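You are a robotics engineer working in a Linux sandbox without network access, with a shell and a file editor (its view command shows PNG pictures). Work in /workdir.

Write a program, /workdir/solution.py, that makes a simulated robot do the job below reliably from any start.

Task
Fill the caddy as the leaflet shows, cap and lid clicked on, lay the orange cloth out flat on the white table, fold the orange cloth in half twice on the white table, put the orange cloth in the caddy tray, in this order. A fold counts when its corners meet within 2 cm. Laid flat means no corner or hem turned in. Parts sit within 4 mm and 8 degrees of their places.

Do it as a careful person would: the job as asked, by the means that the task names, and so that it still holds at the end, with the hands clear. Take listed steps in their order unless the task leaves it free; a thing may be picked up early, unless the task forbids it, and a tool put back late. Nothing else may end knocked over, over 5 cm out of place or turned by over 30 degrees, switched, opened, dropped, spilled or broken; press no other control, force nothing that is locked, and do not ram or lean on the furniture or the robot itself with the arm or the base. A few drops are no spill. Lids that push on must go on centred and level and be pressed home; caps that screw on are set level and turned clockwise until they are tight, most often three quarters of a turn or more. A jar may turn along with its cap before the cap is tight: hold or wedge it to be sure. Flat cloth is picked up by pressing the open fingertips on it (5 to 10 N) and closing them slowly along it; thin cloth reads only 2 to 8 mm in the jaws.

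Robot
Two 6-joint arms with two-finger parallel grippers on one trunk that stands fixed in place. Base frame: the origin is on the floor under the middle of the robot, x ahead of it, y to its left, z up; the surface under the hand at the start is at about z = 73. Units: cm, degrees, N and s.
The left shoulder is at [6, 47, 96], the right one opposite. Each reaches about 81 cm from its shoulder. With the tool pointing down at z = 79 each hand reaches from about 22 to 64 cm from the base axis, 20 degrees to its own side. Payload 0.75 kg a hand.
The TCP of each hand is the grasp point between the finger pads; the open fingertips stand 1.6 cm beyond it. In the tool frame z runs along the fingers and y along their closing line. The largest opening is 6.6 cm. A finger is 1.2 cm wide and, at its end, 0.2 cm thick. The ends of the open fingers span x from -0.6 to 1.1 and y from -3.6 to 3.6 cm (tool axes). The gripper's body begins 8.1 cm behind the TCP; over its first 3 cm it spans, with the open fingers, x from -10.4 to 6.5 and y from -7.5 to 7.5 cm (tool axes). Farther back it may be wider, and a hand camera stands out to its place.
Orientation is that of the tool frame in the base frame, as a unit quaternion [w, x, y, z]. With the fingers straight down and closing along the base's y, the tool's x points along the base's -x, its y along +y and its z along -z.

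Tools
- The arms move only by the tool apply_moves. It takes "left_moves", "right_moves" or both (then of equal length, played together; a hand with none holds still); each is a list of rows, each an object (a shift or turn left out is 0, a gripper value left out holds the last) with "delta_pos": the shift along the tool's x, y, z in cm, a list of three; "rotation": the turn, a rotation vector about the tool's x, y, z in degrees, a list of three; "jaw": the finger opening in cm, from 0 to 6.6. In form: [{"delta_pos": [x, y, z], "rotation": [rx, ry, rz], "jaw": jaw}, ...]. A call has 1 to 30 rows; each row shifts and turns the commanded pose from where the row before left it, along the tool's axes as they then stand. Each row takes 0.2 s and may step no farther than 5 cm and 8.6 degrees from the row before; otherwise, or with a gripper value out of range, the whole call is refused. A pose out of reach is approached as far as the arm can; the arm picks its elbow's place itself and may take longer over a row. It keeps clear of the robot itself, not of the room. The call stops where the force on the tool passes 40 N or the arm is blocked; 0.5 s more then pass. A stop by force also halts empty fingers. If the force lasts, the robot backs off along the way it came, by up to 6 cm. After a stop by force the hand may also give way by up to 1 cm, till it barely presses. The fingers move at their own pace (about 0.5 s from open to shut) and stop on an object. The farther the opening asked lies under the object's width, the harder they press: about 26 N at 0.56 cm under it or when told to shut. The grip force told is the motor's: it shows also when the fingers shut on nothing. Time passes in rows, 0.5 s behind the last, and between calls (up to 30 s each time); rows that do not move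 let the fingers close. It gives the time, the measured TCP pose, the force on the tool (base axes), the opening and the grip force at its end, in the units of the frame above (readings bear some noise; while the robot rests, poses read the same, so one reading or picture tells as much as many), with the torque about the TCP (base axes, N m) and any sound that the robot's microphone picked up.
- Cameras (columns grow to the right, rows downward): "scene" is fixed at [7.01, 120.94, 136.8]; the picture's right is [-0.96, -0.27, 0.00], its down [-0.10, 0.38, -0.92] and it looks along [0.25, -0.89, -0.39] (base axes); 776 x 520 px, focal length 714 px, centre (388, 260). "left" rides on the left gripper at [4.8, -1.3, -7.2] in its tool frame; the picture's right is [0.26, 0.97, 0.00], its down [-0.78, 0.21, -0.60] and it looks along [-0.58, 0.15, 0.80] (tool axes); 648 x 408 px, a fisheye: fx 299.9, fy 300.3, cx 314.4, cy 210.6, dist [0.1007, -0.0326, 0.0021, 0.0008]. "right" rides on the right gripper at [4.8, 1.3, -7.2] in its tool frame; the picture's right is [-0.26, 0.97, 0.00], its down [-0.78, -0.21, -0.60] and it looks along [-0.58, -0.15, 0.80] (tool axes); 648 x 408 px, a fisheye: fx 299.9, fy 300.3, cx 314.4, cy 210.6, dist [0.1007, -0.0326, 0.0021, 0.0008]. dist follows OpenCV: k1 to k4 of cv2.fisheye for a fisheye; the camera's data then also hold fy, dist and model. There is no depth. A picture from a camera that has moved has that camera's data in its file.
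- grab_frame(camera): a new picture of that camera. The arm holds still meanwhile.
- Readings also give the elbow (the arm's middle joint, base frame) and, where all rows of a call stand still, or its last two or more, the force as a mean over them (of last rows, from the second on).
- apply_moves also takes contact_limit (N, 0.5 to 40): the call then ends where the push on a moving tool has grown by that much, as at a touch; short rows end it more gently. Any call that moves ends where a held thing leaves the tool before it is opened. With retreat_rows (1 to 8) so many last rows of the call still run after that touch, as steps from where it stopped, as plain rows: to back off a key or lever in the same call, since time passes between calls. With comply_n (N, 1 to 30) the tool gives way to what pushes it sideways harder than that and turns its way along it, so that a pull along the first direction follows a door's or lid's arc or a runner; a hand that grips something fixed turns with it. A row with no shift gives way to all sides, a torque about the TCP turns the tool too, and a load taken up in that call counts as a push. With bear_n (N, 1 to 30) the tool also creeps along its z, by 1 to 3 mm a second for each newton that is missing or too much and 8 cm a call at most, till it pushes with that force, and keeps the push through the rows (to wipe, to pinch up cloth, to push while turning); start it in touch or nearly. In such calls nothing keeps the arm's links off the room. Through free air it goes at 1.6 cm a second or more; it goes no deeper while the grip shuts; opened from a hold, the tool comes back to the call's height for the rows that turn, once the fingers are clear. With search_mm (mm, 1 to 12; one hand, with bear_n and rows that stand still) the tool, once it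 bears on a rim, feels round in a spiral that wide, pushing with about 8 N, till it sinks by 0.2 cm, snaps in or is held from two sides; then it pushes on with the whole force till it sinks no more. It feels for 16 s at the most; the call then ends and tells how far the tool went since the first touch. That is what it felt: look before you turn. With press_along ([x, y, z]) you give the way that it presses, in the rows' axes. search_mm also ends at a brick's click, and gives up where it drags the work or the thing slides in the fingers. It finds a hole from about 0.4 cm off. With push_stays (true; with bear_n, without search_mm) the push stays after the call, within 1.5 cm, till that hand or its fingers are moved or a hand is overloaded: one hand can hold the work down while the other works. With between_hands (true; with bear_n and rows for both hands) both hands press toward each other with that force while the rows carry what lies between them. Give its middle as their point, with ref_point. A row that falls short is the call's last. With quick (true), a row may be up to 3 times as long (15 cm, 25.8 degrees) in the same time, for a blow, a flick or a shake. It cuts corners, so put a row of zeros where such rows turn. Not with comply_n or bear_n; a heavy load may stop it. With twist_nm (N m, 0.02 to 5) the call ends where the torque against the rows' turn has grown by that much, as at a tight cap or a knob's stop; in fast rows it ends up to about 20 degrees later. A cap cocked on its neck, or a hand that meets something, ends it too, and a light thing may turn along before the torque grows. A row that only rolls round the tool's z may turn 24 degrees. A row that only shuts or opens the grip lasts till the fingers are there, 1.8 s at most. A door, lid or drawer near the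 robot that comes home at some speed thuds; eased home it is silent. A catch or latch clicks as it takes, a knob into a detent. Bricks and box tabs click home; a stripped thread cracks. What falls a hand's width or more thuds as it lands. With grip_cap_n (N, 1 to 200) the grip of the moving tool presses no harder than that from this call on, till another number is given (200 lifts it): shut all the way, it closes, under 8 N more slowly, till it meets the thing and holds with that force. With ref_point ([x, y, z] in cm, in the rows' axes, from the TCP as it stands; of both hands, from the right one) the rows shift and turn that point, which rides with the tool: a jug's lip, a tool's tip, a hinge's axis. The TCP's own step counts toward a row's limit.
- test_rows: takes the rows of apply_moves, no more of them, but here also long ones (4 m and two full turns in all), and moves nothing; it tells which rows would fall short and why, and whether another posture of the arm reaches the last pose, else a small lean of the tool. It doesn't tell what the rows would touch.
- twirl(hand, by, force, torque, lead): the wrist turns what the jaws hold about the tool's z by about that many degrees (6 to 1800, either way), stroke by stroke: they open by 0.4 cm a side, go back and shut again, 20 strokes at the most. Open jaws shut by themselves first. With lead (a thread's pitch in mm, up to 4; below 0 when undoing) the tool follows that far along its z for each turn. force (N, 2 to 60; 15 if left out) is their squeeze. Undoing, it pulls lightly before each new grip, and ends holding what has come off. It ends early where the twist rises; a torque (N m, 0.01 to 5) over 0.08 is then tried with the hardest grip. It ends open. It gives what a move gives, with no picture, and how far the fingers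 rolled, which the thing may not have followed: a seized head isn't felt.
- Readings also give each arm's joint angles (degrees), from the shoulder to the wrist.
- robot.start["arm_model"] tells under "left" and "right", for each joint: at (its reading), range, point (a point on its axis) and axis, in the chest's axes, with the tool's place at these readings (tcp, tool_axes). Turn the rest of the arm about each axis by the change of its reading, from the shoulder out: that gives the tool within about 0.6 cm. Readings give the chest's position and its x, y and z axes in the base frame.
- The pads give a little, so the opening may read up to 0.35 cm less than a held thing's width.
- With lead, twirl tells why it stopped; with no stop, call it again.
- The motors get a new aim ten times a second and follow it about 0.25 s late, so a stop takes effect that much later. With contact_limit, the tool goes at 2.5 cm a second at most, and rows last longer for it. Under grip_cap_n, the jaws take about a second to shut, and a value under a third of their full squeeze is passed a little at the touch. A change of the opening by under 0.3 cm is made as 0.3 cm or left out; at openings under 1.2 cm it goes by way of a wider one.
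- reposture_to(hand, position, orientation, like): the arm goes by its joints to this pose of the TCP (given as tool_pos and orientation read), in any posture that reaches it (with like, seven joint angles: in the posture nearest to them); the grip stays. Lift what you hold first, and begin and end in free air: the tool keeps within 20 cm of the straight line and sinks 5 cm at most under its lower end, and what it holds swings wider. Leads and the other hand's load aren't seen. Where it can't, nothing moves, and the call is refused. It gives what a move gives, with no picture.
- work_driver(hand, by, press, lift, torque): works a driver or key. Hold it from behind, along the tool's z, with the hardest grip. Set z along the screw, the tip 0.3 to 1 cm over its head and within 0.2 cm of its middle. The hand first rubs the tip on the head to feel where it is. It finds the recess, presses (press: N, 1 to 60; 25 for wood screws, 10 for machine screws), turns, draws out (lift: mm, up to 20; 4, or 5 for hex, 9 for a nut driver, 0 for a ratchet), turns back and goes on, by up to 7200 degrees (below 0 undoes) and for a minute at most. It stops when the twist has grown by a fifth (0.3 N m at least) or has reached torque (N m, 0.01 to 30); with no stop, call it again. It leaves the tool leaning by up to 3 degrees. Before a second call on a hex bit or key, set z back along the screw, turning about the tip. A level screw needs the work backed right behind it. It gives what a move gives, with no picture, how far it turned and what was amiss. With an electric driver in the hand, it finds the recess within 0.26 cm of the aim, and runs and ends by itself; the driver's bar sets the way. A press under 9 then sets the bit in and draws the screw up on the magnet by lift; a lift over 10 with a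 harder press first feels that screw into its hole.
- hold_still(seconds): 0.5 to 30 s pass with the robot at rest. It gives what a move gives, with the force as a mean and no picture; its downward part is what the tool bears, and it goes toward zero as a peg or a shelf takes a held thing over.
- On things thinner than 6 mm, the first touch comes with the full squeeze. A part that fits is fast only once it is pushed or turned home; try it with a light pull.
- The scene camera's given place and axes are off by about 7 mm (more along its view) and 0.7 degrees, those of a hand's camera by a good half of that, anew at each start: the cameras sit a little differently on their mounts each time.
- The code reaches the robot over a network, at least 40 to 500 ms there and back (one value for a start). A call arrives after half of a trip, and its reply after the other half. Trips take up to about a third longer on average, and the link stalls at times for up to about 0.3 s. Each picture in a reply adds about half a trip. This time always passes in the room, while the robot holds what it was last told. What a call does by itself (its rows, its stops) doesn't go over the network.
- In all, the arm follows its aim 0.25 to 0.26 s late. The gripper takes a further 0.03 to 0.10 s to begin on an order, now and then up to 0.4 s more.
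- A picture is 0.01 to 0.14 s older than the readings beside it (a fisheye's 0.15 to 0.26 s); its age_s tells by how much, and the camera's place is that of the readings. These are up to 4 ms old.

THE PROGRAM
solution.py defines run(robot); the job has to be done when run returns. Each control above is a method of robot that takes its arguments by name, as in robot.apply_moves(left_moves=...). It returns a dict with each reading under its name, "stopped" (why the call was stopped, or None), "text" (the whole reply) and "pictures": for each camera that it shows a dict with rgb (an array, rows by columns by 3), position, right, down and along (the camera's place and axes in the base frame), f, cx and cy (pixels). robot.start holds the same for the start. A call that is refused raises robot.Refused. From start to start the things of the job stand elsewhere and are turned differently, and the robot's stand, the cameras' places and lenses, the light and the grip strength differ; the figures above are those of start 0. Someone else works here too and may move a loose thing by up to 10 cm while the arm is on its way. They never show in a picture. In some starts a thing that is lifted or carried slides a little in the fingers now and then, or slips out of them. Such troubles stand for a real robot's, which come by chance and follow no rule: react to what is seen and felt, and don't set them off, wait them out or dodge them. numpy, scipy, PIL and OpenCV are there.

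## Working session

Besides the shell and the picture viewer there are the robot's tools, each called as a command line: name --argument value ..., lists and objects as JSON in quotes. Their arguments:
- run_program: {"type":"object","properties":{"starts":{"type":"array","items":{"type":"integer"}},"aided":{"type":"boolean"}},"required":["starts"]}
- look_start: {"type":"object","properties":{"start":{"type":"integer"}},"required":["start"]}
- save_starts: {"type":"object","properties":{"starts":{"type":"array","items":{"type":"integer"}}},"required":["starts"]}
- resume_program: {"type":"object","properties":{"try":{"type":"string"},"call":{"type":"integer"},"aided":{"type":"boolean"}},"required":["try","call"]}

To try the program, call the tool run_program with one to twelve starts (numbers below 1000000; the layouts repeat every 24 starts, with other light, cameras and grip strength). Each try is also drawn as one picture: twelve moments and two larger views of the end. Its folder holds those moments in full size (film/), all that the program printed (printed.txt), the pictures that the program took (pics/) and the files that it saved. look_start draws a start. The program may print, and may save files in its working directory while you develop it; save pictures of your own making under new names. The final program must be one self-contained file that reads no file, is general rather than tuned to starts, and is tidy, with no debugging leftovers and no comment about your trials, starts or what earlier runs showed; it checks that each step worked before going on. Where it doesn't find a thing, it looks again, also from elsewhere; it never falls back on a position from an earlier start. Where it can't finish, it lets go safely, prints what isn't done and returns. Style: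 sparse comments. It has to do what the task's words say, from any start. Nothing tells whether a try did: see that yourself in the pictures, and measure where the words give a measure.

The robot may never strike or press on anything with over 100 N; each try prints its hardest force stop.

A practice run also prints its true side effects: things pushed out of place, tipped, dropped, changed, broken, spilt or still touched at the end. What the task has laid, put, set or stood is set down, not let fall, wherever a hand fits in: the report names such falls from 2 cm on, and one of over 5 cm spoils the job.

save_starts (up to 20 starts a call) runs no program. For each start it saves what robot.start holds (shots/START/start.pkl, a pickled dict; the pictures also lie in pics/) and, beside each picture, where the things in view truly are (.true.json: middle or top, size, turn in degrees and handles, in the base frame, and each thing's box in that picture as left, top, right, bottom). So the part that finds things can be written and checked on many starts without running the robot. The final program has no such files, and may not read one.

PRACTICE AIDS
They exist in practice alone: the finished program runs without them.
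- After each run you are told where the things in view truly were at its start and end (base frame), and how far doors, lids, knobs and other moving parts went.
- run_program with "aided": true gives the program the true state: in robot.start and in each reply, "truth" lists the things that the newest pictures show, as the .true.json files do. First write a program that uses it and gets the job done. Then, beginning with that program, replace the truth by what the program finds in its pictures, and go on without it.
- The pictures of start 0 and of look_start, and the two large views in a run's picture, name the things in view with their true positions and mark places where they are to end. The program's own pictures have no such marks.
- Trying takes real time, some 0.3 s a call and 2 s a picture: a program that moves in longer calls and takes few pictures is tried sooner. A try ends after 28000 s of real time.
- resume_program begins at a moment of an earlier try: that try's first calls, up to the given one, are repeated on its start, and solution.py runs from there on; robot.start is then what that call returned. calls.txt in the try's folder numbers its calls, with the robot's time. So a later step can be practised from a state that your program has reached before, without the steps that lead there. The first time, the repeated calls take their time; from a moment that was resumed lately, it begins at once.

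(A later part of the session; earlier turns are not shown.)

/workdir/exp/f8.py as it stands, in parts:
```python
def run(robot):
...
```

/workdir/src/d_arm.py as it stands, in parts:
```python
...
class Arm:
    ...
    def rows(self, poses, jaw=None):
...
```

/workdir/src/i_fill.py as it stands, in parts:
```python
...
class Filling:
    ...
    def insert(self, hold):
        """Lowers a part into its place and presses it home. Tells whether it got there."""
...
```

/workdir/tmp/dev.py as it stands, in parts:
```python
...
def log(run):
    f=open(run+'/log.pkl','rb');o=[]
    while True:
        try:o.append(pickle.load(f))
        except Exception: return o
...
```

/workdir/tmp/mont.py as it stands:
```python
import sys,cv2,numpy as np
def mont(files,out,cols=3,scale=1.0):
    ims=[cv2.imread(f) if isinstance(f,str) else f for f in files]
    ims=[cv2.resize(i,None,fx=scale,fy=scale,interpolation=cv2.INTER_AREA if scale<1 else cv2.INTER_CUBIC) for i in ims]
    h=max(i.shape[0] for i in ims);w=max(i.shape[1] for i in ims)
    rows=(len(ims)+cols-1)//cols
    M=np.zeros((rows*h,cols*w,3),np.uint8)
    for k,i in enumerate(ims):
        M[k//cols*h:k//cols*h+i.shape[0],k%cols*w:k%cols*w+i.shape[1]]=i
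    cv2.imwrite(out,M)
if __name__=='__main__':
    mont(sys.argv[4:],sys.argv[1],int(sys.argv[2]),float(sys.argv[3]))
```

View /workdir/start0/pics/000_scene.png

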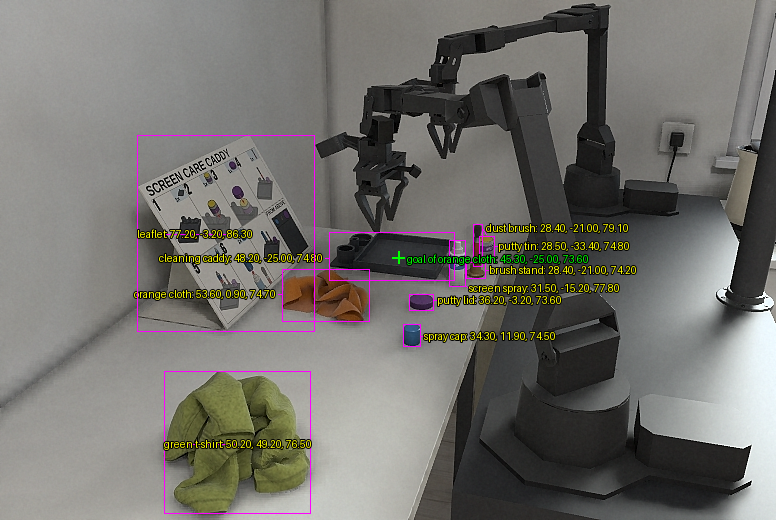

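```bash
cd /workdir && cat runs/032_start7/notes.txt | cut -c1-260; cat tmp/dev.py; cat tmp/reach.py; cat tmp/lay.py; cat exp/c5.py
```

```text
caddy [ 46.35 -40.    73.  ] 0.97
18 SURVEY 1 area 0.97 open 0.94 [ 57.2  11.4  73.1  56.9 -15.3  74.   31.1 -15.7  73.5  31.1  10.8  73.1] flat True stray 1.05
25  HEM l roll 2 tilt [ 3. -6.] corner [31.5 10.8] True depth 2.58 inset 1.93 level -0.01 GAP 0.19
32  HEM r roll 2 tilt [3. 5.] corner [ 31.9 -15.5] True depth 2.57 inset 1.76 level -0.07 GAP 0.2
34    lifted L [37.   8.4 86.4] 0.17 R [ 37.2 -13.6  86.8] 0.20 | [53.2 10.  73.1] [ 52.2 -16.5  73.8] [ 35.9 -15.   88. ] [35.3 10.3 88.2]
37    hang L [ 30.3  17.8 100.8] 0.17 R [ 30.2  -4.3 100.7] 0.20 | [30.4 19.8 75.9] [30.5 -5.3 76.4] [ 28.9  -5.8 102. ] [ 29.   19.8 102.8]
40    hang L [31.6 17.8 95.9] 0.17 R [31.4 -4.3 96.3] 0.20 | [29.3 19.9 73.1] [29.6 -4.8 74.7] [30.1 -5.8 97.6] [30.3 19.8 97.8]
43    hang L [39.1 17.8 90.6] 0.17 R [38.8 -4.4 90.8] 0.20 | [32.2 20.1 73.1] [30.3 -2.2 74.1] [37.5 -5.9 92.1] [37.9 19.8 92.6]
46    hang L [44.6 17.7 83.8] 0.17 R [44.4 -4.5 84. ] 0.20 | [32.2 20.2 73.1] [31.1 -2.1 73.4] [43.3 -5.9 85.2] [44.  19.6 86. ]
50    land 0.68 l seen (array([29.8, 20.4]), 91) L [41.7 17.6 80.7] 0.17 R [41.3 -4.6 80.5] 0.20 | [32.2 20.2 73.1] [31.1 -2.2 73.4] [40.1 -5.9 81.8] [40.5 19.6 82.7]
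51    land 0.68 r seen (array([32.1, -5.8]), 138) L [41.7 17.6 80.7] 0.17 R [41.3 -4.6 80.5] 0.20 | [32.2 20.2 73.1] [31.1 -2.2 73.4] [40.1 -5.9 81.8] [40.5 19.6 82.8]
53    land 0.38 l seen (array([29.9, 20.5]), 90) L [37.  17.6 78.1] 0.17 R [38.1 -4.6 77.8] 0.20 | [32.2 20.2 73.1] [31.1 -2.2 73.4] [36.7 -5.9 79. ] [35.5 19.7 79.9]
54    land 0.38 r seen (array([32.5, -5.9]), 135) L [37.  17.6 78.1] 0.17 R [38.1 -4.6 77.8] 0.20 | [32.2 20.2 73.1] [31.1 -2.2 73.4] [36.7 -5.9 79. ] [35.5 19.7 80. ]
55    near L [33.7 18.1 74.7] 0.17 R [34.9 -4.1 75.9] 0.20 | [32.  20.4 73.1] [31.1 -2.1 73.5] [33.1 -5.4 77. ] [32.1 20.2 76.5]
58    down [array([32.5, 18.6]), array([34.1, -4.6])] L [32.7 18.3 74.3] 0.17 R [34.  -4.2 74.8] 0.20 | [31.6 20.6 73.1] [31.  -2.1 73.5] [32.2 -5.5 75.8] [31.2 20.4 76.1]
62    off L [28.8 19.5 81.6] 1.56 R [29.3 -5.7 80.5] 1.60 | [31.5 20.6 73.1] [30.9 -2.1 73.5] [31.  -6.6 75.2] [30.  19.6 73.7]
SPREAD [ 1.9  4.8 21.7 22.7 26.3 27.3]
67 SURVEY 2 area 0.46 open 0.47 [31.5 20.6 73.1 30.9 -2.1 73.5 31.  -6.6 75.2 30.  19.6 73.7] flat False stray 2.37
75 STOP stopped in row 7 (left hand): the held thing left the tool; the commanded pose is now the 
76 STOP left hand out of reach, approached as far as the arm can: row 3 (row 3: joint 2 at its end (1 is at the shoulder); short
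77  HEM l roll 2 tilt [18. -2.] corner [32.8 -6.3] True depth 2.4 inset 4.81 level 1.33 GAP 0.2
79    page L [37.6 -4.1 76.6] 0.20 | [32.7 19.7 73.1] [30.8 -2.3 73.8] [31.2 -4.1 79.8] [31.1 18.7 73.7]
81    page L [37.9 -0.5 81.2] 0.20 | [32.7 19.7 73.1] [33.3 -1.7 73.5] [33.3  2.4 84.5] [31.1 18.6 73.7]
83    page L [38.   3.2 83.7] 0.20 | [32.7 19.7 73.1] [35.3  1.8 75. ] [33.9  6.5 86.7] [31.1 18.6 73.7]
87    land 0.68 l seen (array([30.5, 19.8]), 88) L [35.1 10.  81.8] 0.20 | [32.7 19.7 73.1] [33.8  4.2 74.7] [33.  13.9 82.3] [31.1 18.7 73.7]
89    land 0.38 l seen (array([30.4, 19.9]), 88) L [34.6 13.8 79. ] 0.20 | [32.7 19.7 73.1] [33.6  5.7 74.7] [33.2 17.4 78.7] [31.1 18.7 73.7]
90    near L [34.4 17.6 77.3] 0.20 | [32.7 19.8 73.1] [32.7  8.4 74.7] [32.  21.1 76.7] [31.1 18.8 73.6]
92    down [array([35.2, 17.5])] L [34.7 18.  75.2] 0.20 | [32.7 19.8 73.1] [32.7  8.7 74.5] [32.6 21.4 74.4] [31.1 18.8 73.6]
95    off L [35.2 22.8 82.1] 1.60 | [32.7 19.8 73.1] [32.7  8.6 74.5] [32.8 21.3 73.6] [31.1 18.8 73.3]
SPREAD [ 1.6  1.9  3.  10.4 11.3 12.7]
98 SURVEY 3 area 0.22 open 0.24 [32.7 19.8 73.1 32.7  8.6 74.5 32.8 21.3 73.6 31.1 18.8 73.3] flat False stray 1.64
106 STOP stopped in row 6 (right hand): the held thing left the tool; the commanded pose is now the
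107  HEM r roll 2 tilt [32.  3.] corner [29.1  6.3] True depth 5.05 inset 6.41 level -0.08 GAP 0.29
109    stow up R [36.4  7.1 75.2] 0.24 | [32.8 18.9 73.1] [33.6  7.6 76.6] [32.9 20.2 73.1] [31.1 17.8 73.4]
111    stow R [ 46.  -25.7  80.1] 0.24 | [ 39.4 -18.2  73.1] [ 43.7 -23.9  79.3] [ 37.4 -17.8  73.2] [ 38.3 -20.   73.3]
113    stow R [ 46.  -34.6  79.9] 0.24 | [ 40.1 -25.3  73.1] [ 44.1 -32.9  79.1] [ 38.2 -24.6  73.3] [ 38.7 -27.   73.6]
115    stow R [ 46.3 -39.6  79.7] 0.24 | [ 39.9 -30.   75.6] [ 44.3 -37.6  78.6] [ 38.3 -30.   76.3] [ 38.9 -32.2  75.3]
117    stow R [ 46.2 -39.5  76.7] 0.24 | [ 39.4 -31.1  74.5] [ 44.  -37.6  76.1] [ 38.1 -30.9  75.3] [ 38.7 -33.1  74.4]
119    stow R [ 45.9 -41.   74.2] 0.24 | [ 39.4 -31.1  74.5] [ 43.9 -38.8  76.2] [ 38.1 -30.8  75.3] [ 38.7 -33.   74.4]
122    off R [ 44.3 -46.5  80. ] 1.63 | [ 39.4 -31.2  74.5] [ 44.  -39.5  75.4] [ 38.1 -30.8  75.3] [ 38.7 -33.1  74.4]
SPREAD [ 1.6  2.   2.5  8.4  9.5 10.5]
tray [ 46.35 -40.    73.  ]
import sys,glob,json,pickle,os
sys.path.insert(0,'/workdir/tmp')
from mont import mont
for _f in sorted(glob.glob('/workdir/src/[a-z]_*.py')): exec(compile(open(_f).read(),_f,'exec'))
np.set_printoptions(precision=2,suppress=True,linewidth=170)
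def pic(run,n,cam):
    c=json.load(open(f'{run}/pics/{n:03d}_{cam}.json')); c['rgb']=cv2.imread(f'{run}/pics/{n:03d}_{cam}.png')[:,:,::-1]; return c
def log(run):
    f=open(run+'/log.pkl','rb');o=[]
    while True:
        try:o.append(pickle.load(f))
        except Exception: return o
def shots(run,cam=None):
    """(n,cam,picture,last readings,truth) for each picture of a run"""
    files=sorted(glob.glob(run+'/pics/*.png'),key=lambda f:int(os.path.basename(f).split('_')[0]));o=[];last=None
    js=[(f,json.load(open(f[:-3]+'json'))) for f in files]; k=0
    for e in log(run):
        r=e[3]
        if 'left_tool_pos' in r: last=r
        for c,p in (r.get('pictures') or {}).items():
            m=[i for i,(f,j) in enumerate(js) if f.endswith(c+'.png') and np.allclose(j['position'],p['position']) and j['age_s']==p['age_s']]
            if not m: continue
            f=js.pop(m[0])[0]
            if cam and c!=cam: continue
            o.append((int(os.path.basename(f).split('_')[0]),c,dict(p,rgb=cv2.imread(f)[:,:,::-1]),last,{t['name']:t for t in r.get('truth',[])}))
    return o
def canvas(v,sc=1.5,g=0.75):
    return cv2.resize(np.clip((v.rgb[:,:,::-1]/255.)**g*290,0,255).astype(np.uint8),None,fx=sc,fy=sc,interpolation=cv2.INTER_CUBIC)
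def dots(im,px,sc=1.5,col=(0,255,0),r=1):
    for q in np.reshape(px,(-1,2)):
        if np.all(np.abs(q)<5000): cv2.circle(im,tuple(np.int32(((q+.5)*sc-.5)*16)),int(r*16),col,-1,cv2.LINE_AA,4)
def gn(res,x,its=3,c=1.0,nrob=None):
    x=np.array(x,float)
    for _ in range(its):
        r=res(x);J=np.column_stack([(res(x+1e-4*e)-r)/1e-4 for e in np.eye(len(x))]);d=np.zeros(len(x))
        for _ in range(6):
            m=r+J@d;w=1/(1+(m/c)**2)
            if nrob is not None:w[nrob:]=1
            H=J.T@(w[:,None]*J);d=-np.linalg.solve(H,J.T@(w*r))
        x=x+d
    return x,res(x),np.sqrt(np.diag(np.linalg.inv(H)))
def views_of(run, cams=('left','right'), aided_cal=True):
    """views of a run with the calibration redone from the true caddy"""
    class R0: pass
    L=log(run); rb=R0(); rb.start=L[0][3]; rig=Rig(rb); out=[]; done=set()
    for n,cam,p,r,T in shots(run):
        if cam not in cams: continue
        arm=getattr(rig,cam); arm.read(r); v=arm.placed(View(p)); v.n=n; v.cam=cam; v.T=T
        if cam not in done and 'caddy tray' in T and (cam=='right' or n>0):
            t=T['caddy tray']; cad=Caddy(t['top'][:2],t['yaw']+90); b=v.R,v.p
            if cad.locate(v,v.tool_p,1.0,3.5,8)[0]>0.45: arm.correct(v); arm.shift*=0; done.add(cam)
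            else: v.R,v.p=b
        out.append(v)
    return out
def plan_pic(v,x=(18,72),y=(-35,45),cell=0.2):
    g=np.stack(np.meshgrid(np.arange(x[1],x[0],-cell),np.arange(y[1],y[0],-cell),indexing='ij'),-1)
    px=v.pixels(np.dstack([g,np.full(g.shape[:2],73.2)]))
    im=sample(v.rgb/v.white*210,px)*(0.3+0.7*v.sees(px))[...,None]
    return np.ascontiguousarray(np.clip(im,0,255).astype(np.uint8)[:,:,::-1]), lambda p:np.stack([(y[1]-np.asarray(p)[...,1])/cell,(x[1]-np.asarray(p)[...,0])/cell],-1)
def resumed_views(run, state):
    """views of a resumed run, placed with the calibration in a state file"""
    st=pickle.load(open(state,'rb')); arms={}
    for side in ('left','right'):
        a=object.__new__(Arm); vars(a).update(st['arms'][side]); a.mount=object.__new__(Mount); vars(a.mount).update(st['mounts'][side]); arms[side]=a
    out=[]
    for n,cam,p,r,T in shots(run):
        if cam=='scene' or r is None: continue
        a=arms[cam]; a.read(r); v=a.placed(View(p)); v.n=n; v.cam=cam; v.T=T; v.gap=a.gap; out.append(v)
    return out
from dev import *
for run in ('031_start3','032_start7'):
    L=log('runs/'+run); d={}
    for a,b in zip(L,L[1:]): d[b[1]]=d.get(b[1],0)+b[4]-a[4]
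    ts=[e[3]['time'] for e in L if 'time' in e[3]]; print(run,{k:round(v) for k,v in d.items()},'sim',ts[-1]-ts[0])
class R0: pass
rb=R0(); rb.start=pickle.load(open('shots/3/start.pkl','rb')); rig=Rig(rb)
def need(arm,p,line,roll=0):
    """least pitch about the closing line"""
    for pitch in range(0,42,2):
        for s in (1,-1):
            side=s*vec(-line[1],line[0])
            if side@(vec(*p)-arm.shoulder[:2])<0: continue
            q=tip_pose(at(p,73),arm.yaw_at(vec(*p),heading(side)),pitch*side+roll*line)
            if arm.spare(q)>0.7: return pitch
    return 99
print('right hand far corner: rows x_far, cols centre y; closing line turned 0/20/40')
for xf in (52,54,56,58,60):
    print(xf,[[need(rig.right,(xf-1,c-11.9),toward(-a)) for a in (0,20,40)] for c in (0,3,5,7,9)])
print('left hand fold 2 start: rows near x, cols centre y')
for xn in (26,28,30,32,34): print(xn,[need(rig.left,(xn+5,c-13.5+1.2),vec(0,1)) for c in (2,3,4,5,6,7,9)],' stow',[need(rig.right,(xn+6.5,c+1.4),vec(0,1)) for c in (2,4,5,6,7,8,9)])
import json,glob,numpy as np
for s in range(24):
    T={}
    for f in glob.glob(f'shots/{s}/pics/*.true.json'):
        d=json.load(open(f)); d=d if isinstance(d,list) else d.get('things',d)
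        for t in d: T[t['name']]=t
    g=lambda n:(np.round((T[n].get('centre') or T[n].get('top') or T[n].get('middle'))[:2]).astype(int).tolist() if n in T else None)
    print(s,'tray',g('caddy tray'),'stand',g('brush stand'),'tin',g('putty tin'),'lid',g('putty lid'),'spray',g('screen spray'),'cap',g('spray cap'),'cloth',g('orange cloth'),'leaf',g('leaflet'),'shirt',g('green t-shirt'), [n for n in T if n not in ('caddy tray','brush stand','putty tin','putty lid','screen spray','spray cap','orange cloth','leaflet','green t-shirt','white table','dust brush','cleaning caddy')])

def run(robot):
    robot = Logged(robot)
    c = Cell(robot)
    calibrate(c); aided_room(c); clear_parts(c)
    w = Watched(c)
    w.FOLD_LEAN = (20, 0, 28)[START % 3]
    w.WIPE = START % 2 == 1
    rng = np.random.default_rng(START)
    def settings(plan, attempt):
        w.used = (float(rng.choice([3.2, 4.8])) if plan.opening == w.OPENING else plan.opening, int(rng.choice([6, 10])), float(rng.choice([0.32, 0.6])))
        return w.used
    w.settings = settings
    n = [0]; flat = w.is_flat
    def is_flat(sheet):
        return flat(sheet) or (w.k >= 5 and sheet.area > 0.8 * 729 and sheet.quad()[0] is not None)
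    w.is_flat = is_flat
    survey = w.survey
    def limited():
        S = survey()
        if w.k > 5 and not w.is_flat(S): raise Trouble('enough')
        return S
    w.survey = limited
    try:
        sheet = w.lay_flat()
    except Trouble as e:
        note(e); return
    w.survey = survey
    note('FLAT')
    w.first_fold(sheet)
    arm = w.second_fold(w.survey())
    w.stow(w.survey(), arm); w.right.go(w.right.viewing(c.caddy.origin, 30, 20), jaw=6.6, rest=1); w.right.look(); note('END', cloth(robot)[0].ravel(), c.caddy.origin)
```

```bash
cd /workdir && cat > tmp/sv.py <<'E'
import sys,glob,cv2,numpy as np
# usage: sv.py scale maxcols run...   one row of surveys per run
sc=float(sys.argv[1]); mc=int(sys.argv[2]); rows=[]
for r in sys.argv[3:]:
    lo,hi=0,99
    if ':' in r: r,x=r.split(':'); lo,hi=map(int,x.split('-'))
    fs=sorted(glob.glob('runs/'+r+'/s[0-9][0-9].png'))[lo:hi]
    ims=[cv2.resize(cv2.imread(f),None,fx=sc,fy=sc,interpolation=cv2.INTER_AREA) for f in fs]
    for k in range(0,len(ims),mc):
        part=ims[k:k+mc]; rows.append(np.hstack(part+[np.zeros_like(ims[0])]*(mc-len(part))))
w=max(r.shape[1] for r in rows)
cv2.imwrite('tmp/m.png',np.vstack([np.pad(r,((0,2),(0,w-r.shape[1]),(0,0))) for r in rows]))
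E
python3 tmp/sv.py 0.72 7 010_start1:0-7 010_start3:0-7 010_start5:0-7 010_start7:0-7 010_start9:0-7 010_start0:0-7 010_start2:0-7
```

```text
(no output)
```

View /workdir/tmp/m.png

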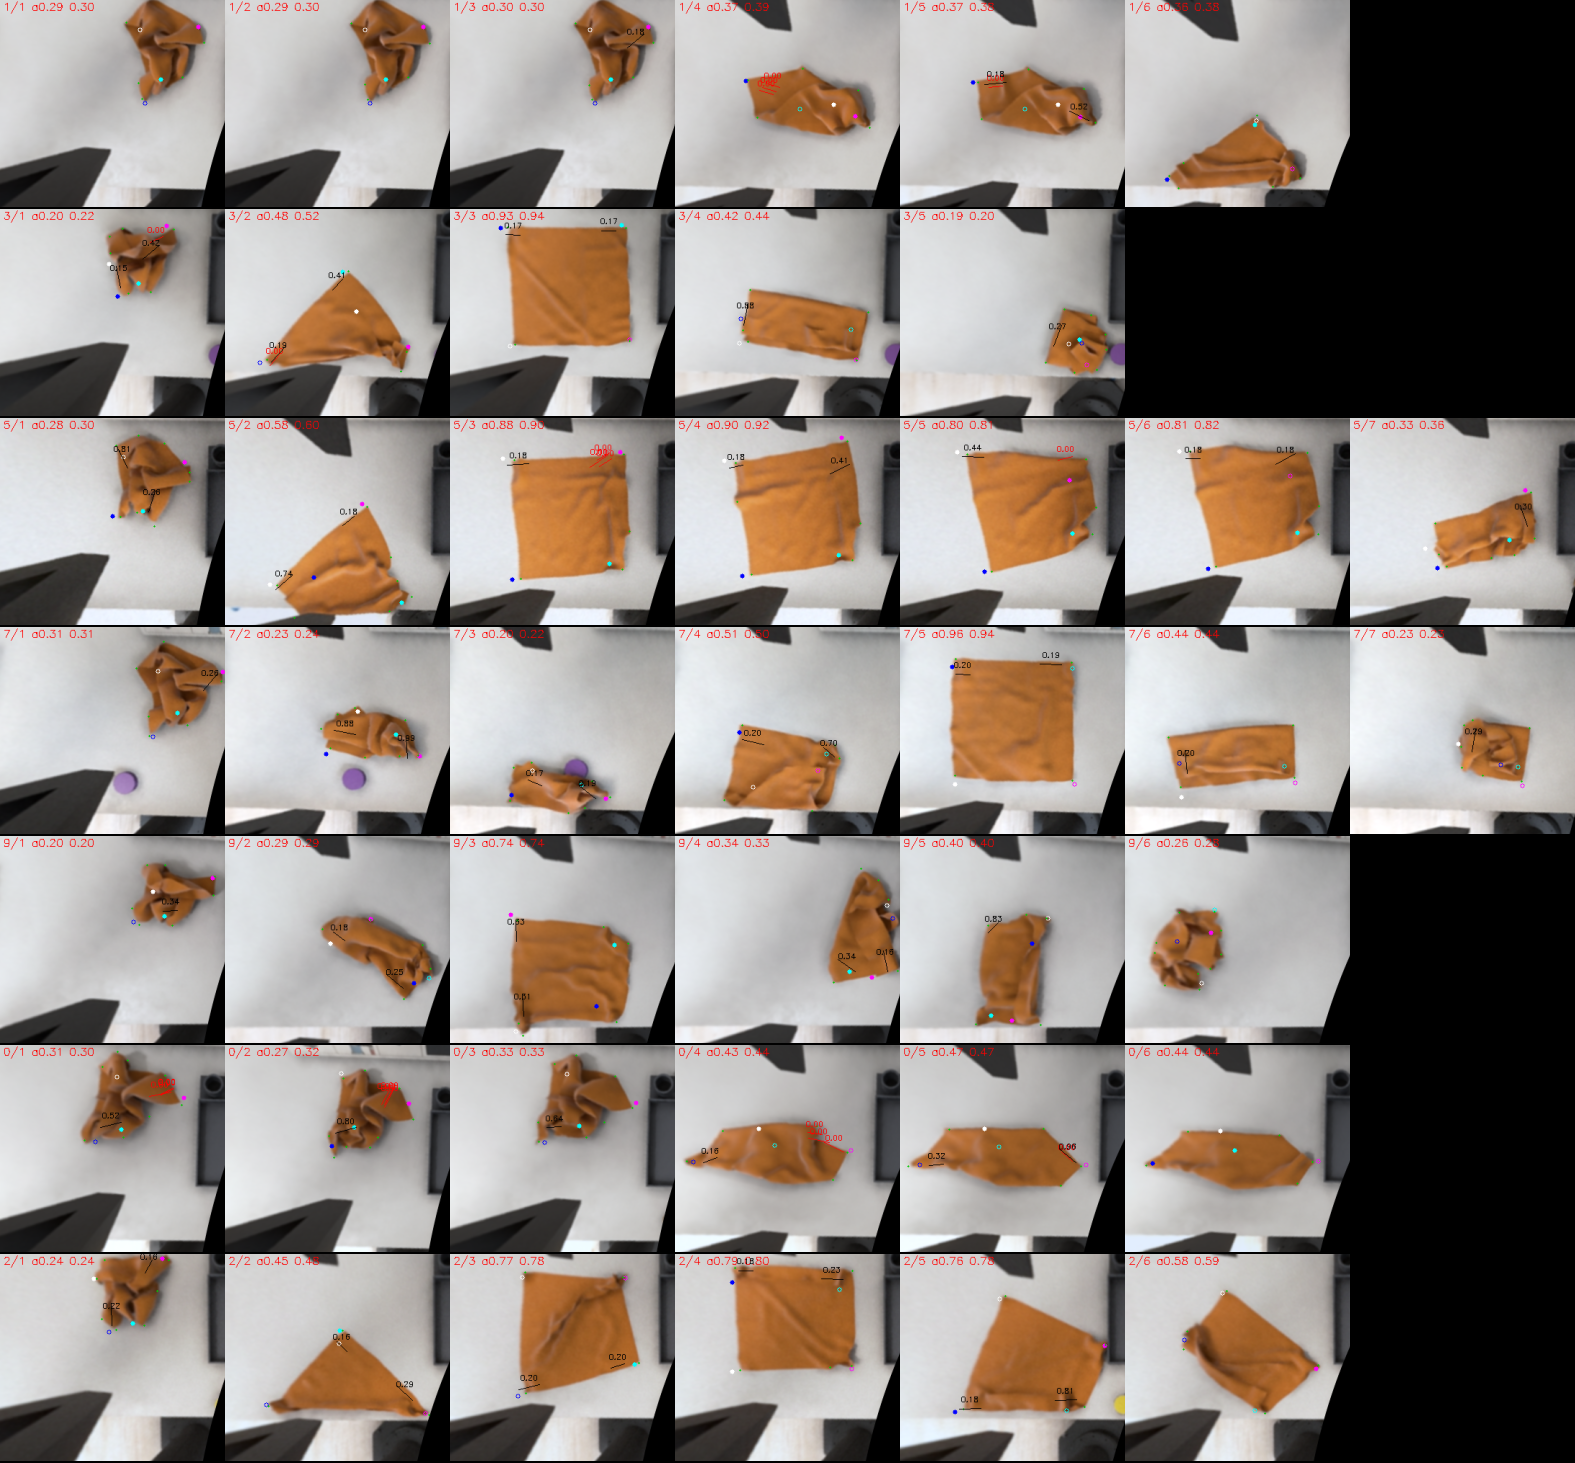

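```bash
cd /workdir && python3 tmp/mr.py 3 0.9 - 032_start7:18,20,24,67,69,85,98,100,123; python3 - <<'E'
import sys; sys.path.insert(0,'tmp')
from dev import *
L=log('runs/032_start7')
for e in L:
    for t in e[3].get('truth') or []:
        if t['name']=='orange cloth' and e[0] in (18,67,98): print(e[0],t)
E
```

```text
18 {'name': 'orange cloth', 'centre': [43.9, -2.1, 73.3], 'corners': [[31.1, 10.8, 73.1], [31.1, -15.7, 73.5], [56.9, -15.3, 74.0], [57.2, 11.4, 73.1]], 'top_z': 74.6, 'own_corners': [[57.2, 11.4, 73.1], [56.9, -15.3, 74.0], [31.1, -15.7, 73.5], [31.1, 10.8, 73.1]], 'lies_open': 0.94}
67 {'name': 'orange cloth', 'centre': [34.7, 6.9, 73.5], 'corners': [[28.9, 20.8, 73.3], [31.0, -6.6, 75.2], [41.1, -7.1, 73.6], [41.0, 20.8, 73.1]], 'top_z': 75.2, 'own_corners': [[31.5, 20.6, 73.1], [30.9, -2.1, 73.5], [31.0, -6.6, 75.2], [30.0, 19.6, 73.7]], 'lies_open': 0.47}
98 {'name': 'orange cloth', 'centre': [34.1, 13.0, 74.0], 'corners': [[28.3, 5.5, 73.0], [40.3, 8.2, 74.3], [42.2, 18.7, 73.1], [30.1, 20.3, 73.1]], 'top_z': 77.3, 'own_corners': [[32.7, 19.8, 73.1], [32.7, 8.6, 74.5], [32.8, 21.3, 73.6], [31.1, 18.8, 73.3]], 'lies_open': 0.24}
```

View /workdir/tmp/m.png

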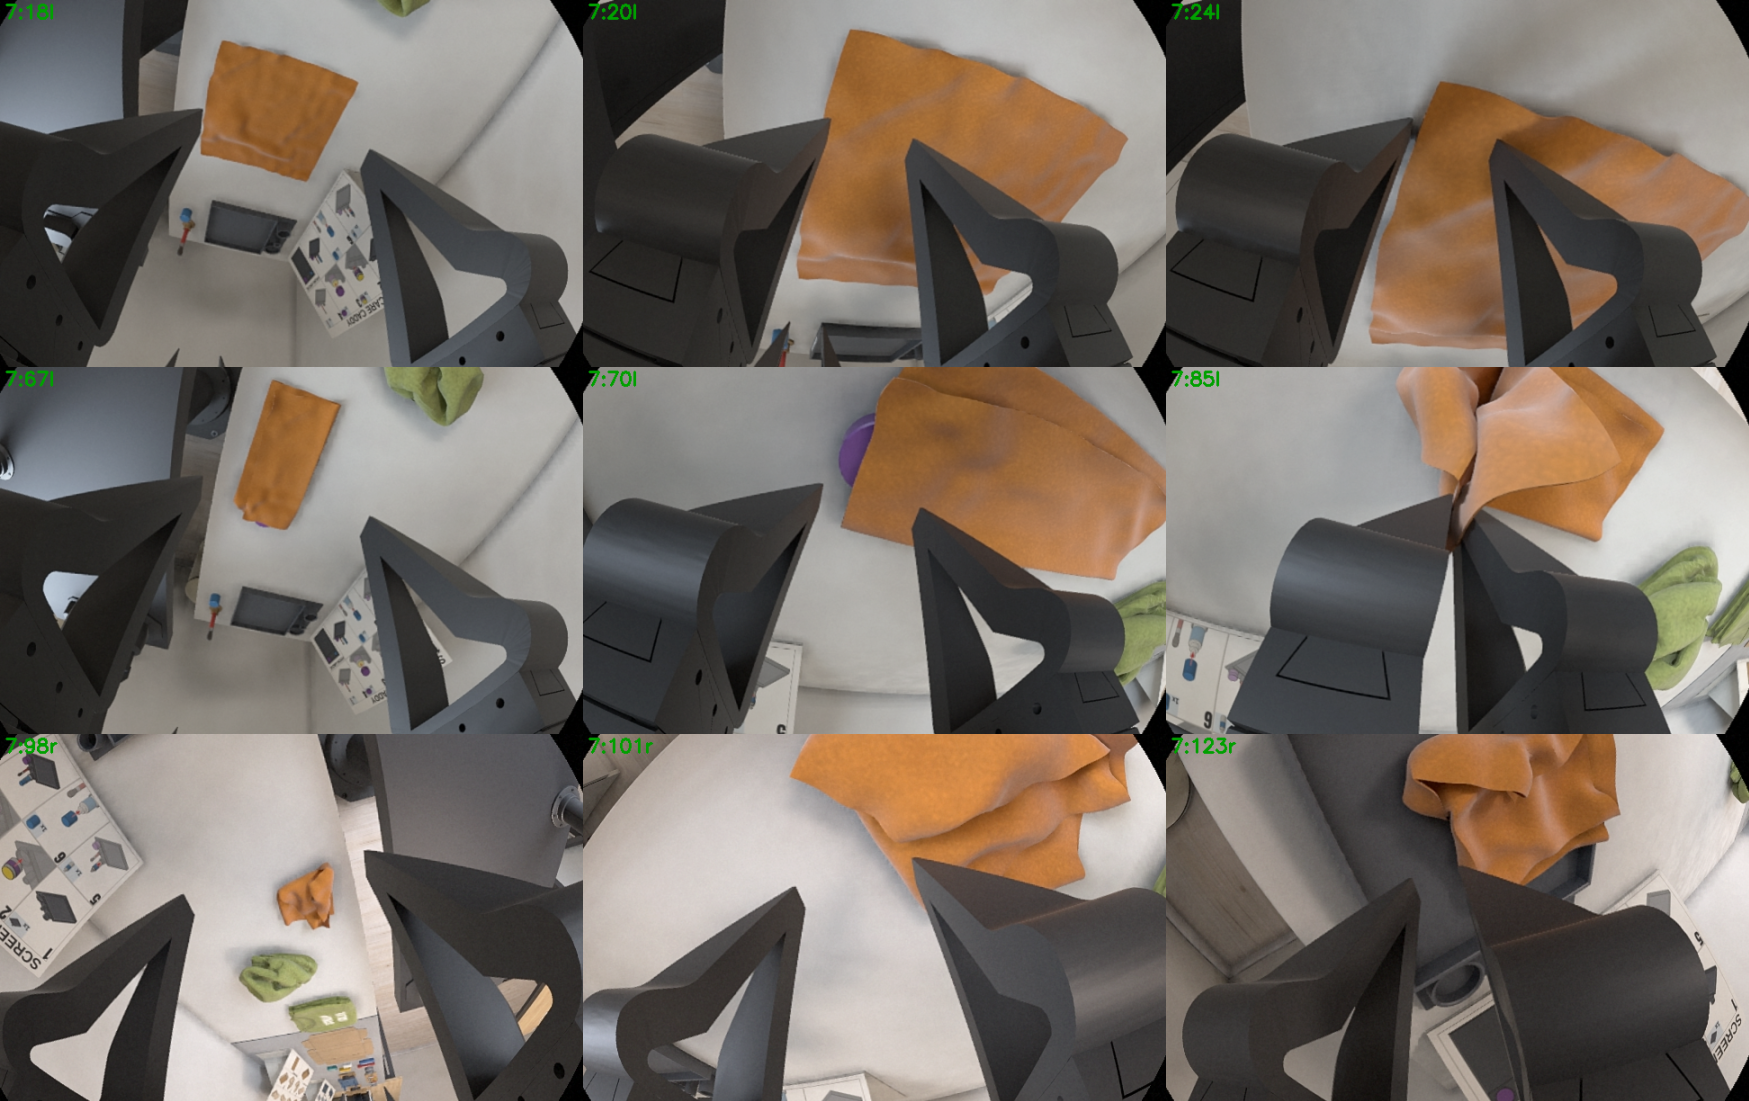

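```bash
cd /workdir && for s in 5 9 3; do echo == $s; grep -v stretch runs/010_start$s/notes.txt | cut -c1-170 | head -32; done; python3 tmp/lay.py | cut -c1-190
```

```text
== 5
R True [-2.8   0.69  5.31] [ 0.05 -0.04 -0.02]
L True [-0.17  2.28  3.66] [-0.02  0.04  0.01]
22 SURVEY 1 area 0.28 open 0.30 [44.3  9.6 73.2 45.3  2.9 73.1 56.2 -6.5 73.1 57.3  7.2 74.5] flat False stray 3.95
27  pinch l 0 [56.4  7.8] off [ 0.7 -0.4  0.1] yaw -62 lean 18 op 4.8 margin 1.62 GAP 0.81 (4.8, 10, 0.32)
30  pinch r 0 [47.2  0.4] off [0.3 0.5 0.4] yaw -107 lean 9 op 4.8 margin 1.69 GAP 0.26 (4.8, 6, 0.6)
39    hang [ 56.6  -2.8 101.5] [51.7 13.6 89.3 56.1 -2.4 98.1 60.6  3.6 82.9 54.8 25.3 93.2]
47 SURVEY 2 area 0.58 open 0.60 [30.7 14.8 73.1 25.1 -4.7 73.1 47.   4.1 73.2 29.1 24.5 73.2] flat False stray 2.53
51  pinch l 0 [30.2 21.1] off [-0.7  0.3 -0. ] yaw 41 lean 0 op 4.8 margin 0.25 GAP 0.74 (4.8, 6, 0.6)
54  pinch r 0 [43.3  7.1] off [-0.   0.   0.7] yaw 41 lean 21 op 3.2 margin 0.91 GAP 0.18 (3.2, 6, 0.32)
58    hang [ 30.1  -0.9 101.7] [ 27.   20.7  80.5  29.4  -1.7  82.   31.9  -3.1 101.4  31.8  21.1 101.7]
60    hang [21.2 -0.5 90.2] [18.6 20.4 68.4 22.3 -1.9 70.7 22.8 -2.9 90.6 22.8 21.  89.7]
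64 SURVEY 3 area 0.88 open 0.90 [30.2 20.7 73.1 33.7 -0.8 73.1 58.5 -3.3 73.1 57.  22.9 73.1] flat False stray 1.49
68  pinch l 0 [55.8 19.1] off [-0.1  0.3 -0. ] yaw 3 lean 0 op 4.8 margin 0.7 GAP 0.18 (4.8, 6, 0.32)
71  pinch r 0 [56.6  0. ] off [-0.4 -0.   0.7] yaw 33 lean 33 op 3.2 margin 1.14 GAP 0.0 (3.2, 6, 0.32)
76  pinch r 1 [57.   0.1] off [0.5 0.4 0.7] yaw 33 lean 33 op 3.2 margin 0.91 GAP 0.0 (3.2, 10, 0.32)
81  pinch r 2 [56.7  0.9] off [-0.2  0.6  0.8] yaw 33 lean 36 op 4.8 margin 1.89 GAP 0.0 (4.8, 10, 0.32)
86 SURVEY 4 area 0.9 open 0.92 [31.  19.6 73.1 35.6 -1.8 73.1 61.6 -2.4 73.1 56.6 23.7 73.1] flat False stray 2.0
90  pinch l 0 [55.4 21. ] off [-0.1  0.  -0. ] yaw 11 lean 0 op 3.2 margin 0.79 GAP 0.18 (3.2, 6, 0.32)
93  pinch r 0 [55.1 -1.6] off [-0.5 -0.4  0.6] yaw 26 lean 24 op 4.8 margin 0.78 GAP 0.41 (4.8, 6, 0.6)
97    hang [ 30.5  -3.  102. ] [ 26.8  16.8  81.7  29.   -4.7  89.   29.3   1.   94.3  32.3  23.2 101.6]
99    hang [21.1 -2.8 90.5] [17.8 15.8 69.1 21.1 -4.9 77.8 20.7  0.3 82.4 23.3 22.7 89.1]
104 SURVEY 5 area 0.8 open 0.81 [31.9 15.8 73.1 40.4 -3.7 73.1 52.3 -3.1 73.2 58.5 21.9 73.1] flat False stray 2.13
108  pinch l 0 [57.1 18.2] off [0.4 0.2 0.1] yaw -2 lean 6 op 4.8 margin 0.81 GAP 0.44 (4.8, 10, 0.32)
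111  pinch r 0 [57.3 -2.6] off [-0.2  0.4  0.7] yaw 13 lean 33 op 3.2 margin 1.36 GAP 0.0 (3.2, 10, 0.32)
118 SURVEY 6 area 0.81 open 0.82 [32.6 16.1 73.1 40.6 -3.8 73.1 53.2 -2.2 73.3 58.7 22.5 73.1] flat True stray 2.28
FLAT
122  pinch l 0 [57.3 19.5] off [-0.3 -0.1  0.1] yaw -1 lean 6 op 3.2 margin 0.99 GAP 0.18 (3.2, 10, 0.6)
125  pinch r 0 [57. -1.] off [-0.  -0.1  0.7] yaw 29 lean 30 op 4.8 margin 0.74 GAP 0.18 (4.8, 6, 0.32)
128    fold l tip [38.9 15.8 77.3] end [36.7 13.8] gap 0.18 target [33.  16.6] seen [34.1 15.9]
128    fold r tip [44.7 -3.5 76.2] end [42.2 -3.5] gap 0.18 target [41.3 -6. ] seen [40.9 -6.7]
       [33.3 16.2 73.1 40.5 -3.8 73.1 49.  -3.3 73.1 40.8 17.9 77.1]
131    fold l tip [36.7 14.2 73.7] end [36.7 13.8] gap 0.18
== 9
R True [-4.25 -1.24  3.65] [ 0.09 -0.04  0.04]
L True [ 1.2   0.77 -1.11] [-0.   -0.01 -0.  ]
24 SURVEY 1 area 0.2 open 0.20 [ 47.   -4.6  73.4  48.3 -11.4  73.1  56.7 -22.2  73.1  53.6  -8.9  73.1] flat False stray 2.18
  SHAKE
28  pinch r 0 [ 48.7 -12.8] off [ 0.8 -0.   0.4] yaw 5 lean 0 op 3.2 margin 1.9 GAP 0.34 (3.2, 10, 0.6)
34 SURVEY 2 area 0.29 open 0.29 [ 33.3 -16.9  73.1  34.5 -20.3  73.8  47.6  -7.3  73.1  42.1   1.6  73.1] flat False stray 3.81
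38  pinch l 0 [43.5 -0. ] off [ 0.3 -0.3  0.4] yaw -39 lean 6 op 3.2 margin 1.63 GAP 0.18 (3.2, 6, 0.6)
41  pinch r 0 [ 33.7 -12.7] off [0.1 0.1 0.4] yaw -39 lean 0 op 4.8 margin 1.01 GAP 0.25 (4.8, 10, 0.6)
45    hang [ 59.   -8.8 100.9] [ 60.6  -9.   99.6  57.7 -12.3  86.8  61.6  10.9  83.6  55.    9.   98.8]
49 SURVEY 3 area 0.74 open 0.74 [ 28.2  -7.5  73.1  41.8 -11.5  73.2  48.6  11.6  73.1  22.7  10.5  73.7] flat False stray 2.91
53 STOP stopped in row 11 (left hand): the held thing left the tool; the commanded pose is now the
53  pinch l 0 [45.1 10.3] off [-0.1  0.1  0.1] yaw -87 lean 0 op 4.8 margin 1.03 GAP 0.63 (4.8, 10, 0.6)
56  pinch r 0 [28.7  8.4] off [-0.3  0.4  0.6] yaw -87 lean 0 op 4.8 margin 0.55 GAP 0.31 (4.8, 10, 0.6)
67    hang [ 31.1 -18.7 102.3] [ 31.8 -21.   86.6  33.7 -15.   74.4  28.9 -18.4  79.9  25.9 -20.2 100.3]
69    hang [ 21.4 -19.   90.4] [ 22.5 -20.8  74.4  25.7 -15.1  73.1  19.4 -18.3  67.9  16.5 -20.7  88.2]
77 SURVEY 4 area 0.34 open 0.33 [ 47.7 -23.3  77.2  35.9 -13.8  73.1  34.6 -18.7  73.1  50.6 -22.1  73.3] flat False stray 2.83
81  pinch l 0 [ 37.  -12.4] off [ 0.3 -0.6  0.7] yaw -35 lean 30 op 4.8 margin 1.37 GAP 0.34 (4.8, 6, 0.32)
84  pinch r 0 [ 38.4 -21.3] off [-0.2 -0.4  0.2] yaw -80 lean 0 op 4.8 margin 0.72 GAP 0.16 (4.8, 6, 0.6)
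88    hang [ 58.4  -5.3 102.1] [ 59.6  -3.9  85.6  58.1   4.9  98.3  56.1   0.2 102.1  65.8  -4.4  83.4]
93 SURVEY 5 area 0.4 open 0.40 [42.2 -4.3 73.  26.1  4.9 73.1 25.   0.2 73.2 47.7 -7.8 73.3] flat False stray 2.03
  SHAKE
97  pinch l 0 [45.3  4.5] off [ 0.4 -0.1  0.1] yaw 44 lean 0 op 3.2 margin 0.74 GAP 0.83 (3.2, 10, 0.32)
104 SURVEY 6 area 0.26 open 0.28 [42.7 13.5 74.5 49.6  5.2 73.5 44.6  6.  73.1 33.4  8.1 74.4] flat False stray 4.43
enough
== 3
R True [-0.53  2.06 -0.71] [-0.09  0.01  0.02]
L True [2.63 3.91 2.83] [ 0.01  0.04 -0.01]
18 SURVEY 1 area 0.2 open 0.22 [ 46.6  -1.1  73.1  49.5  -5.8  73.1  62.3 -12.   73.1  53.9   0.9  73.1] flat False stray 2.65
22  pinch l 0 [49.8 -1.3] off [ 1.1  0.  -0.1] yaw 100 lean 18 op 4.8 margin -0.03 GAP 0.15 (4.8, 6, 0.32)
25  pinch r 0 [58.9 -9.9] off [0.4 0.2 0.5] yaw 25 lean 18 op 3.2 margin 0.79 GAP 0.0 (3.2, 6, 0.6)
30  pinch r 1 [56.6 -9. ] off [-0.1  0.5  0.3] yaw 40 lean 12 op 4.8 margin 1.5 GAP 0.42 (4.8, 10, 0.32)
41    hang [ 64.2 -12.7 100. ] [ 64.5  13.9  96.7  68.   -2.1  80.6  66.6 -13.4  98.1  66.9  -6.4  92.7]
46 SURVEY 2 area 0.48 open 0.52 [ 31.9  17.3  73.3  52.1  -1.1  73.1  35.4 -15.6  73.1  43.2  -4.1  73.2] flat False stray 3.2
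50  pinch l 0 [33.1 14.1] off [-0.6 -0.   0. ] yaw 47 lean 0 op 3.2 margin 0.66 GAP 0.0 (3.2, 6, 0.32)
55  pinch l 1 [33.7 13.1] off [ 0.1  0.1 -0. ] yaw 47 lean 0 op 4.8 margin 1.28 GAP 0.19 (4.8, 6, 0.32)
58  pinch r 0 [49.1  0.2] off [ 0.2 -0.2  0.4] yaw 47 lean 15 op 3.2 margin 0.61 GAP 0.41 (3.2, 10, 0.6)
62    hang [ 35.1 -10.4 101.7] [ 35.8  12.2 101.9  34.6 -11.3  98.7  29.1 -13.1  81.6  29.3  10.2  80. ]
64    hang [ 26.1 -10.1  90.2] [ 27.1  12.1  90.2  26.2 -11.7  87.3  19.6 -12.4  70.   21.2  10.1  68.1]
68 SURVEY 3 area 0.93 open 0.94 [ 61.8  13.8  73.1  62.5 -13.   73.1  37.  -14.8  73.7  35.6  11.7  73.7] flat True stray 0.75
FLAT
72  pinch l 0 [60.5 11. ] off [-0.2  0.1  0.6] yaw 0 lean 18 op 3.2 margin 0.98 GAP 0.17 (3.2, 6, 0.32)
75  pinch r 0 [ 61.3 -10.1] off [-0.1 -0.1  0.7] yaw 0 lean 30 op 3.2 margin 0.64 GAP 0.17 (3.2, 10, 0.6)
78    fold l tip [41.2 10.2 76.9] end [38.8  8.5] gap 0.15 target [36.  12.2] seen [36.8 11.1]
78    fold r tip [ 41.5 -11.4  76. ] end [ 37.1 -12.1] gap 0.15 target [ 37.4 -13.3] seen [ 36.1 -14.5]
       [ 43.8  11.1  77.2  43.  -12.6  75.3  36.6 -14.9  73.7  36.   11.7  73.7]
81    fold l tip [38.5  8.5 73.8] end [38.8  8.5] gap 0.15
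82    fold r tip [ 37.  -12.2  73.6] end [ 37.1 -12.1] gap 0.15
       [ 41.4  10.3  74.6  38.9 -13.8  73.2  33.  -15.2  74.2  36.2  11.1  73.8]
85 SURVEY 4 area 0.42 open 0.44 [ 41.6  10.5  74.2  39.2 -14.   73.4  32.6 -15.2  74.   36.3  10.8  73.8] flat False stray 1.32
90  pinch r 0 [42.8  9.5] off [-0.1 -0.1  0.6] yaw 79 lean 30 op 5.0 margin 1.79 GAP 0.88 (5.0, 6, 0.32)
92    fold r tip [ 37.8 -12.5  77. ] end [ 37.5 -16.6] gap 0.24 target [ 37.6 -16.8] seen [ 37.6 -16.8]
       [ 38.5 -10.   77.9  39.3 -14.3  73.4  33.1 -15.9  73.4  39.1  -9.7  74.8]
95    fold r tip [ 37.2 -16.7  73.9] end [ 37.5 -16.6] gap 0.24
       [ 38.5 -15.   76.2  38.3 -15.   73.2  32.5 -17.   73.5  37.7 -12.7  74.1]
99 SURVEY 5 area 0.19 open 0.20 [ 36.3 -15.4  76.6  37.  -14.8  73.2  31.5 -16.4  73.4  36.1 -12.5  75. ] flat False stray 2.25
104  pinch r 0 [38.  -9.9] off [-0.   0.   0.4] yaw 69 lean 0 op 5.0 margin 1.69 GAP 0.27 (5.0, 10, 0.6)
106    hang [ 49.7 -36.6  90.9] [ 47.  -40.1  75.6  48.2 -33.7  79.8  49.3 -30.4  81.   44.4 -41.7  79.2]
0 tray [45, -25] stand [28, -21] tin [28, -33] lid [36, -3] spray [32, -15] cap [34, 12] cloth [54, 1] leaf [77, -3] shirt [50, 49] []
1 tray [45, -35] stand [32, -36] tin [32, -43] lid [42, -21] spray [29, -20] cap [29, -11] cloth [54, -11] leaf None shirt None []
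2 tray [50, -30] stand [34, -34] tin [32, -24] lid [40, 3] spray [43, -12] cap [31, -13] cloth [58, -3] leaf None shirt None []
3 tray [50, -30] stand [36, -30] tin [36, -38] lid [34, -24] spray [39, -1] cap [44, -13] cloth [55, -5] leaf None shirt None []
4 tray [45, -20] stand [31, -21] tin [29, -28] lid [30, -11] spray [33, -3] cap [39, 4] cloth [49, 10] leaf [74, -4] shirt None []
5 tray [45, -20] stand [30, -16] tin [29, -27] lid [33, 6] spray [36, -4] cap [36, 15] cloth [53, 3] leaf None shirt None []
6 tray [45, -25] stand [29, -23] tin [29, -32] lid [37, 14] spray [29, -17] cap [33, -11] cloth [51, -2] leaf [76, -14] shirt None []
7 tray [45, -40] stand [30, -44] tin [34, -26] lid [31, -15] spray [39, -2] cap [29, -38] cloth [52, -17] leaf None shirt [50, 34] []
8 tray [45, -30] stand [31, -26] tin [30, -39] lid [38, 4] spray [36, -15] cap [38, -7] cloth [57, -8] leaf [74, -11] shirt None []
9 tray [45, -35] stand [29, -37] tin [30, -44] lid [36, -20] spray [31, -27] cap [33, 2] cloth [53, -13] leaf None shirt [50, 39] []
10 tray [45, -35] stand [29, -35] tin [28, -42] lid [36, -12] spray [32, -6] cap [38, -20] cloth [51, -10] leaf None shirt None []
11 tray [45, -25] stand [30, -26] tin [30, -16] lid [31, -5] spray [42, -12] cap [32, -34] cloth [54, 0] leaf [74, -7] shirt None []
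12 tray [50, -25] stand [36, -21] tin [34, -35] lid [46, 16] spray [38, -9] cap [32, -5] cloth [58, 1] leaf None shirt None []
13 tray [45, -25] stand [31, -25] tin [28, -33] lid [31, 3] spray [34, 15] cap [33, -6] cloth [49, 0] leaf None shirt None []
14 tray [45, -25] stand [31, -26] tin [28, -33] lid [29, -9] spray [32, -20] cap [34, -2] cloth [48, -2] leaf [76, -4] shirt None []
15 tray [45, -30] stand [31, -31] tin [31, -40] lid [29, 4] spray [40, -16] cap [28, -20] cloth [56, -8] leaf None shirt None []
16 tray [45, -40] stand [29, -41] tin [29, -49] lid [33, -15] spray [39, -8] cap [35, -27] cloth [53, -13] leaf [74, -23] shirt None []
17 tray [45, -20] stand [30, -19] tin [30, -29] lid [34, -2] spray [36, 5] cap [35, 15] cloth [51, 8] leaf [76, -1] shirt None []
18 tray [45, -35] stand [28, -32] tin [30, -47] lid [36, -2] spray [37, -21] cap [33, -14] cloth [51, -11] leaf None shirt None []
19 tray [45, -30] stand [32, -29] tin [32, -37] lid [28, -11] spray [44, 4] cap [38, -13] cloth [54, -2] leaf [75, -19] shirt None []
20 tray [45, -25] stand [31, -29] tin [30, -14] lid [32, 0] spray [37, 8] cap [40, -8] cloth [53, 1] leaf [74, -14] shirt None []
21 tray [50, -30] stand [33, -26] tin [35, -41] lid [43, -12] spray [35, 0] cap [32, -12] cloth [61, -4] leaf [79, -16] shirt None []
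22 tray [45, -30] stand [28, -30] tin [30, -37] lid [30, -1] spray [39, -14] cap [30, -14] cloth [53, -7] leaf [72, -20] shirt None []
23 tray [45, -25] stand [31, -22] tin [28, -33] lid [33, -6] spray [30, -14] cap [40, -11] cloth [53, -2] leaf [73, -11] shirt None []
```

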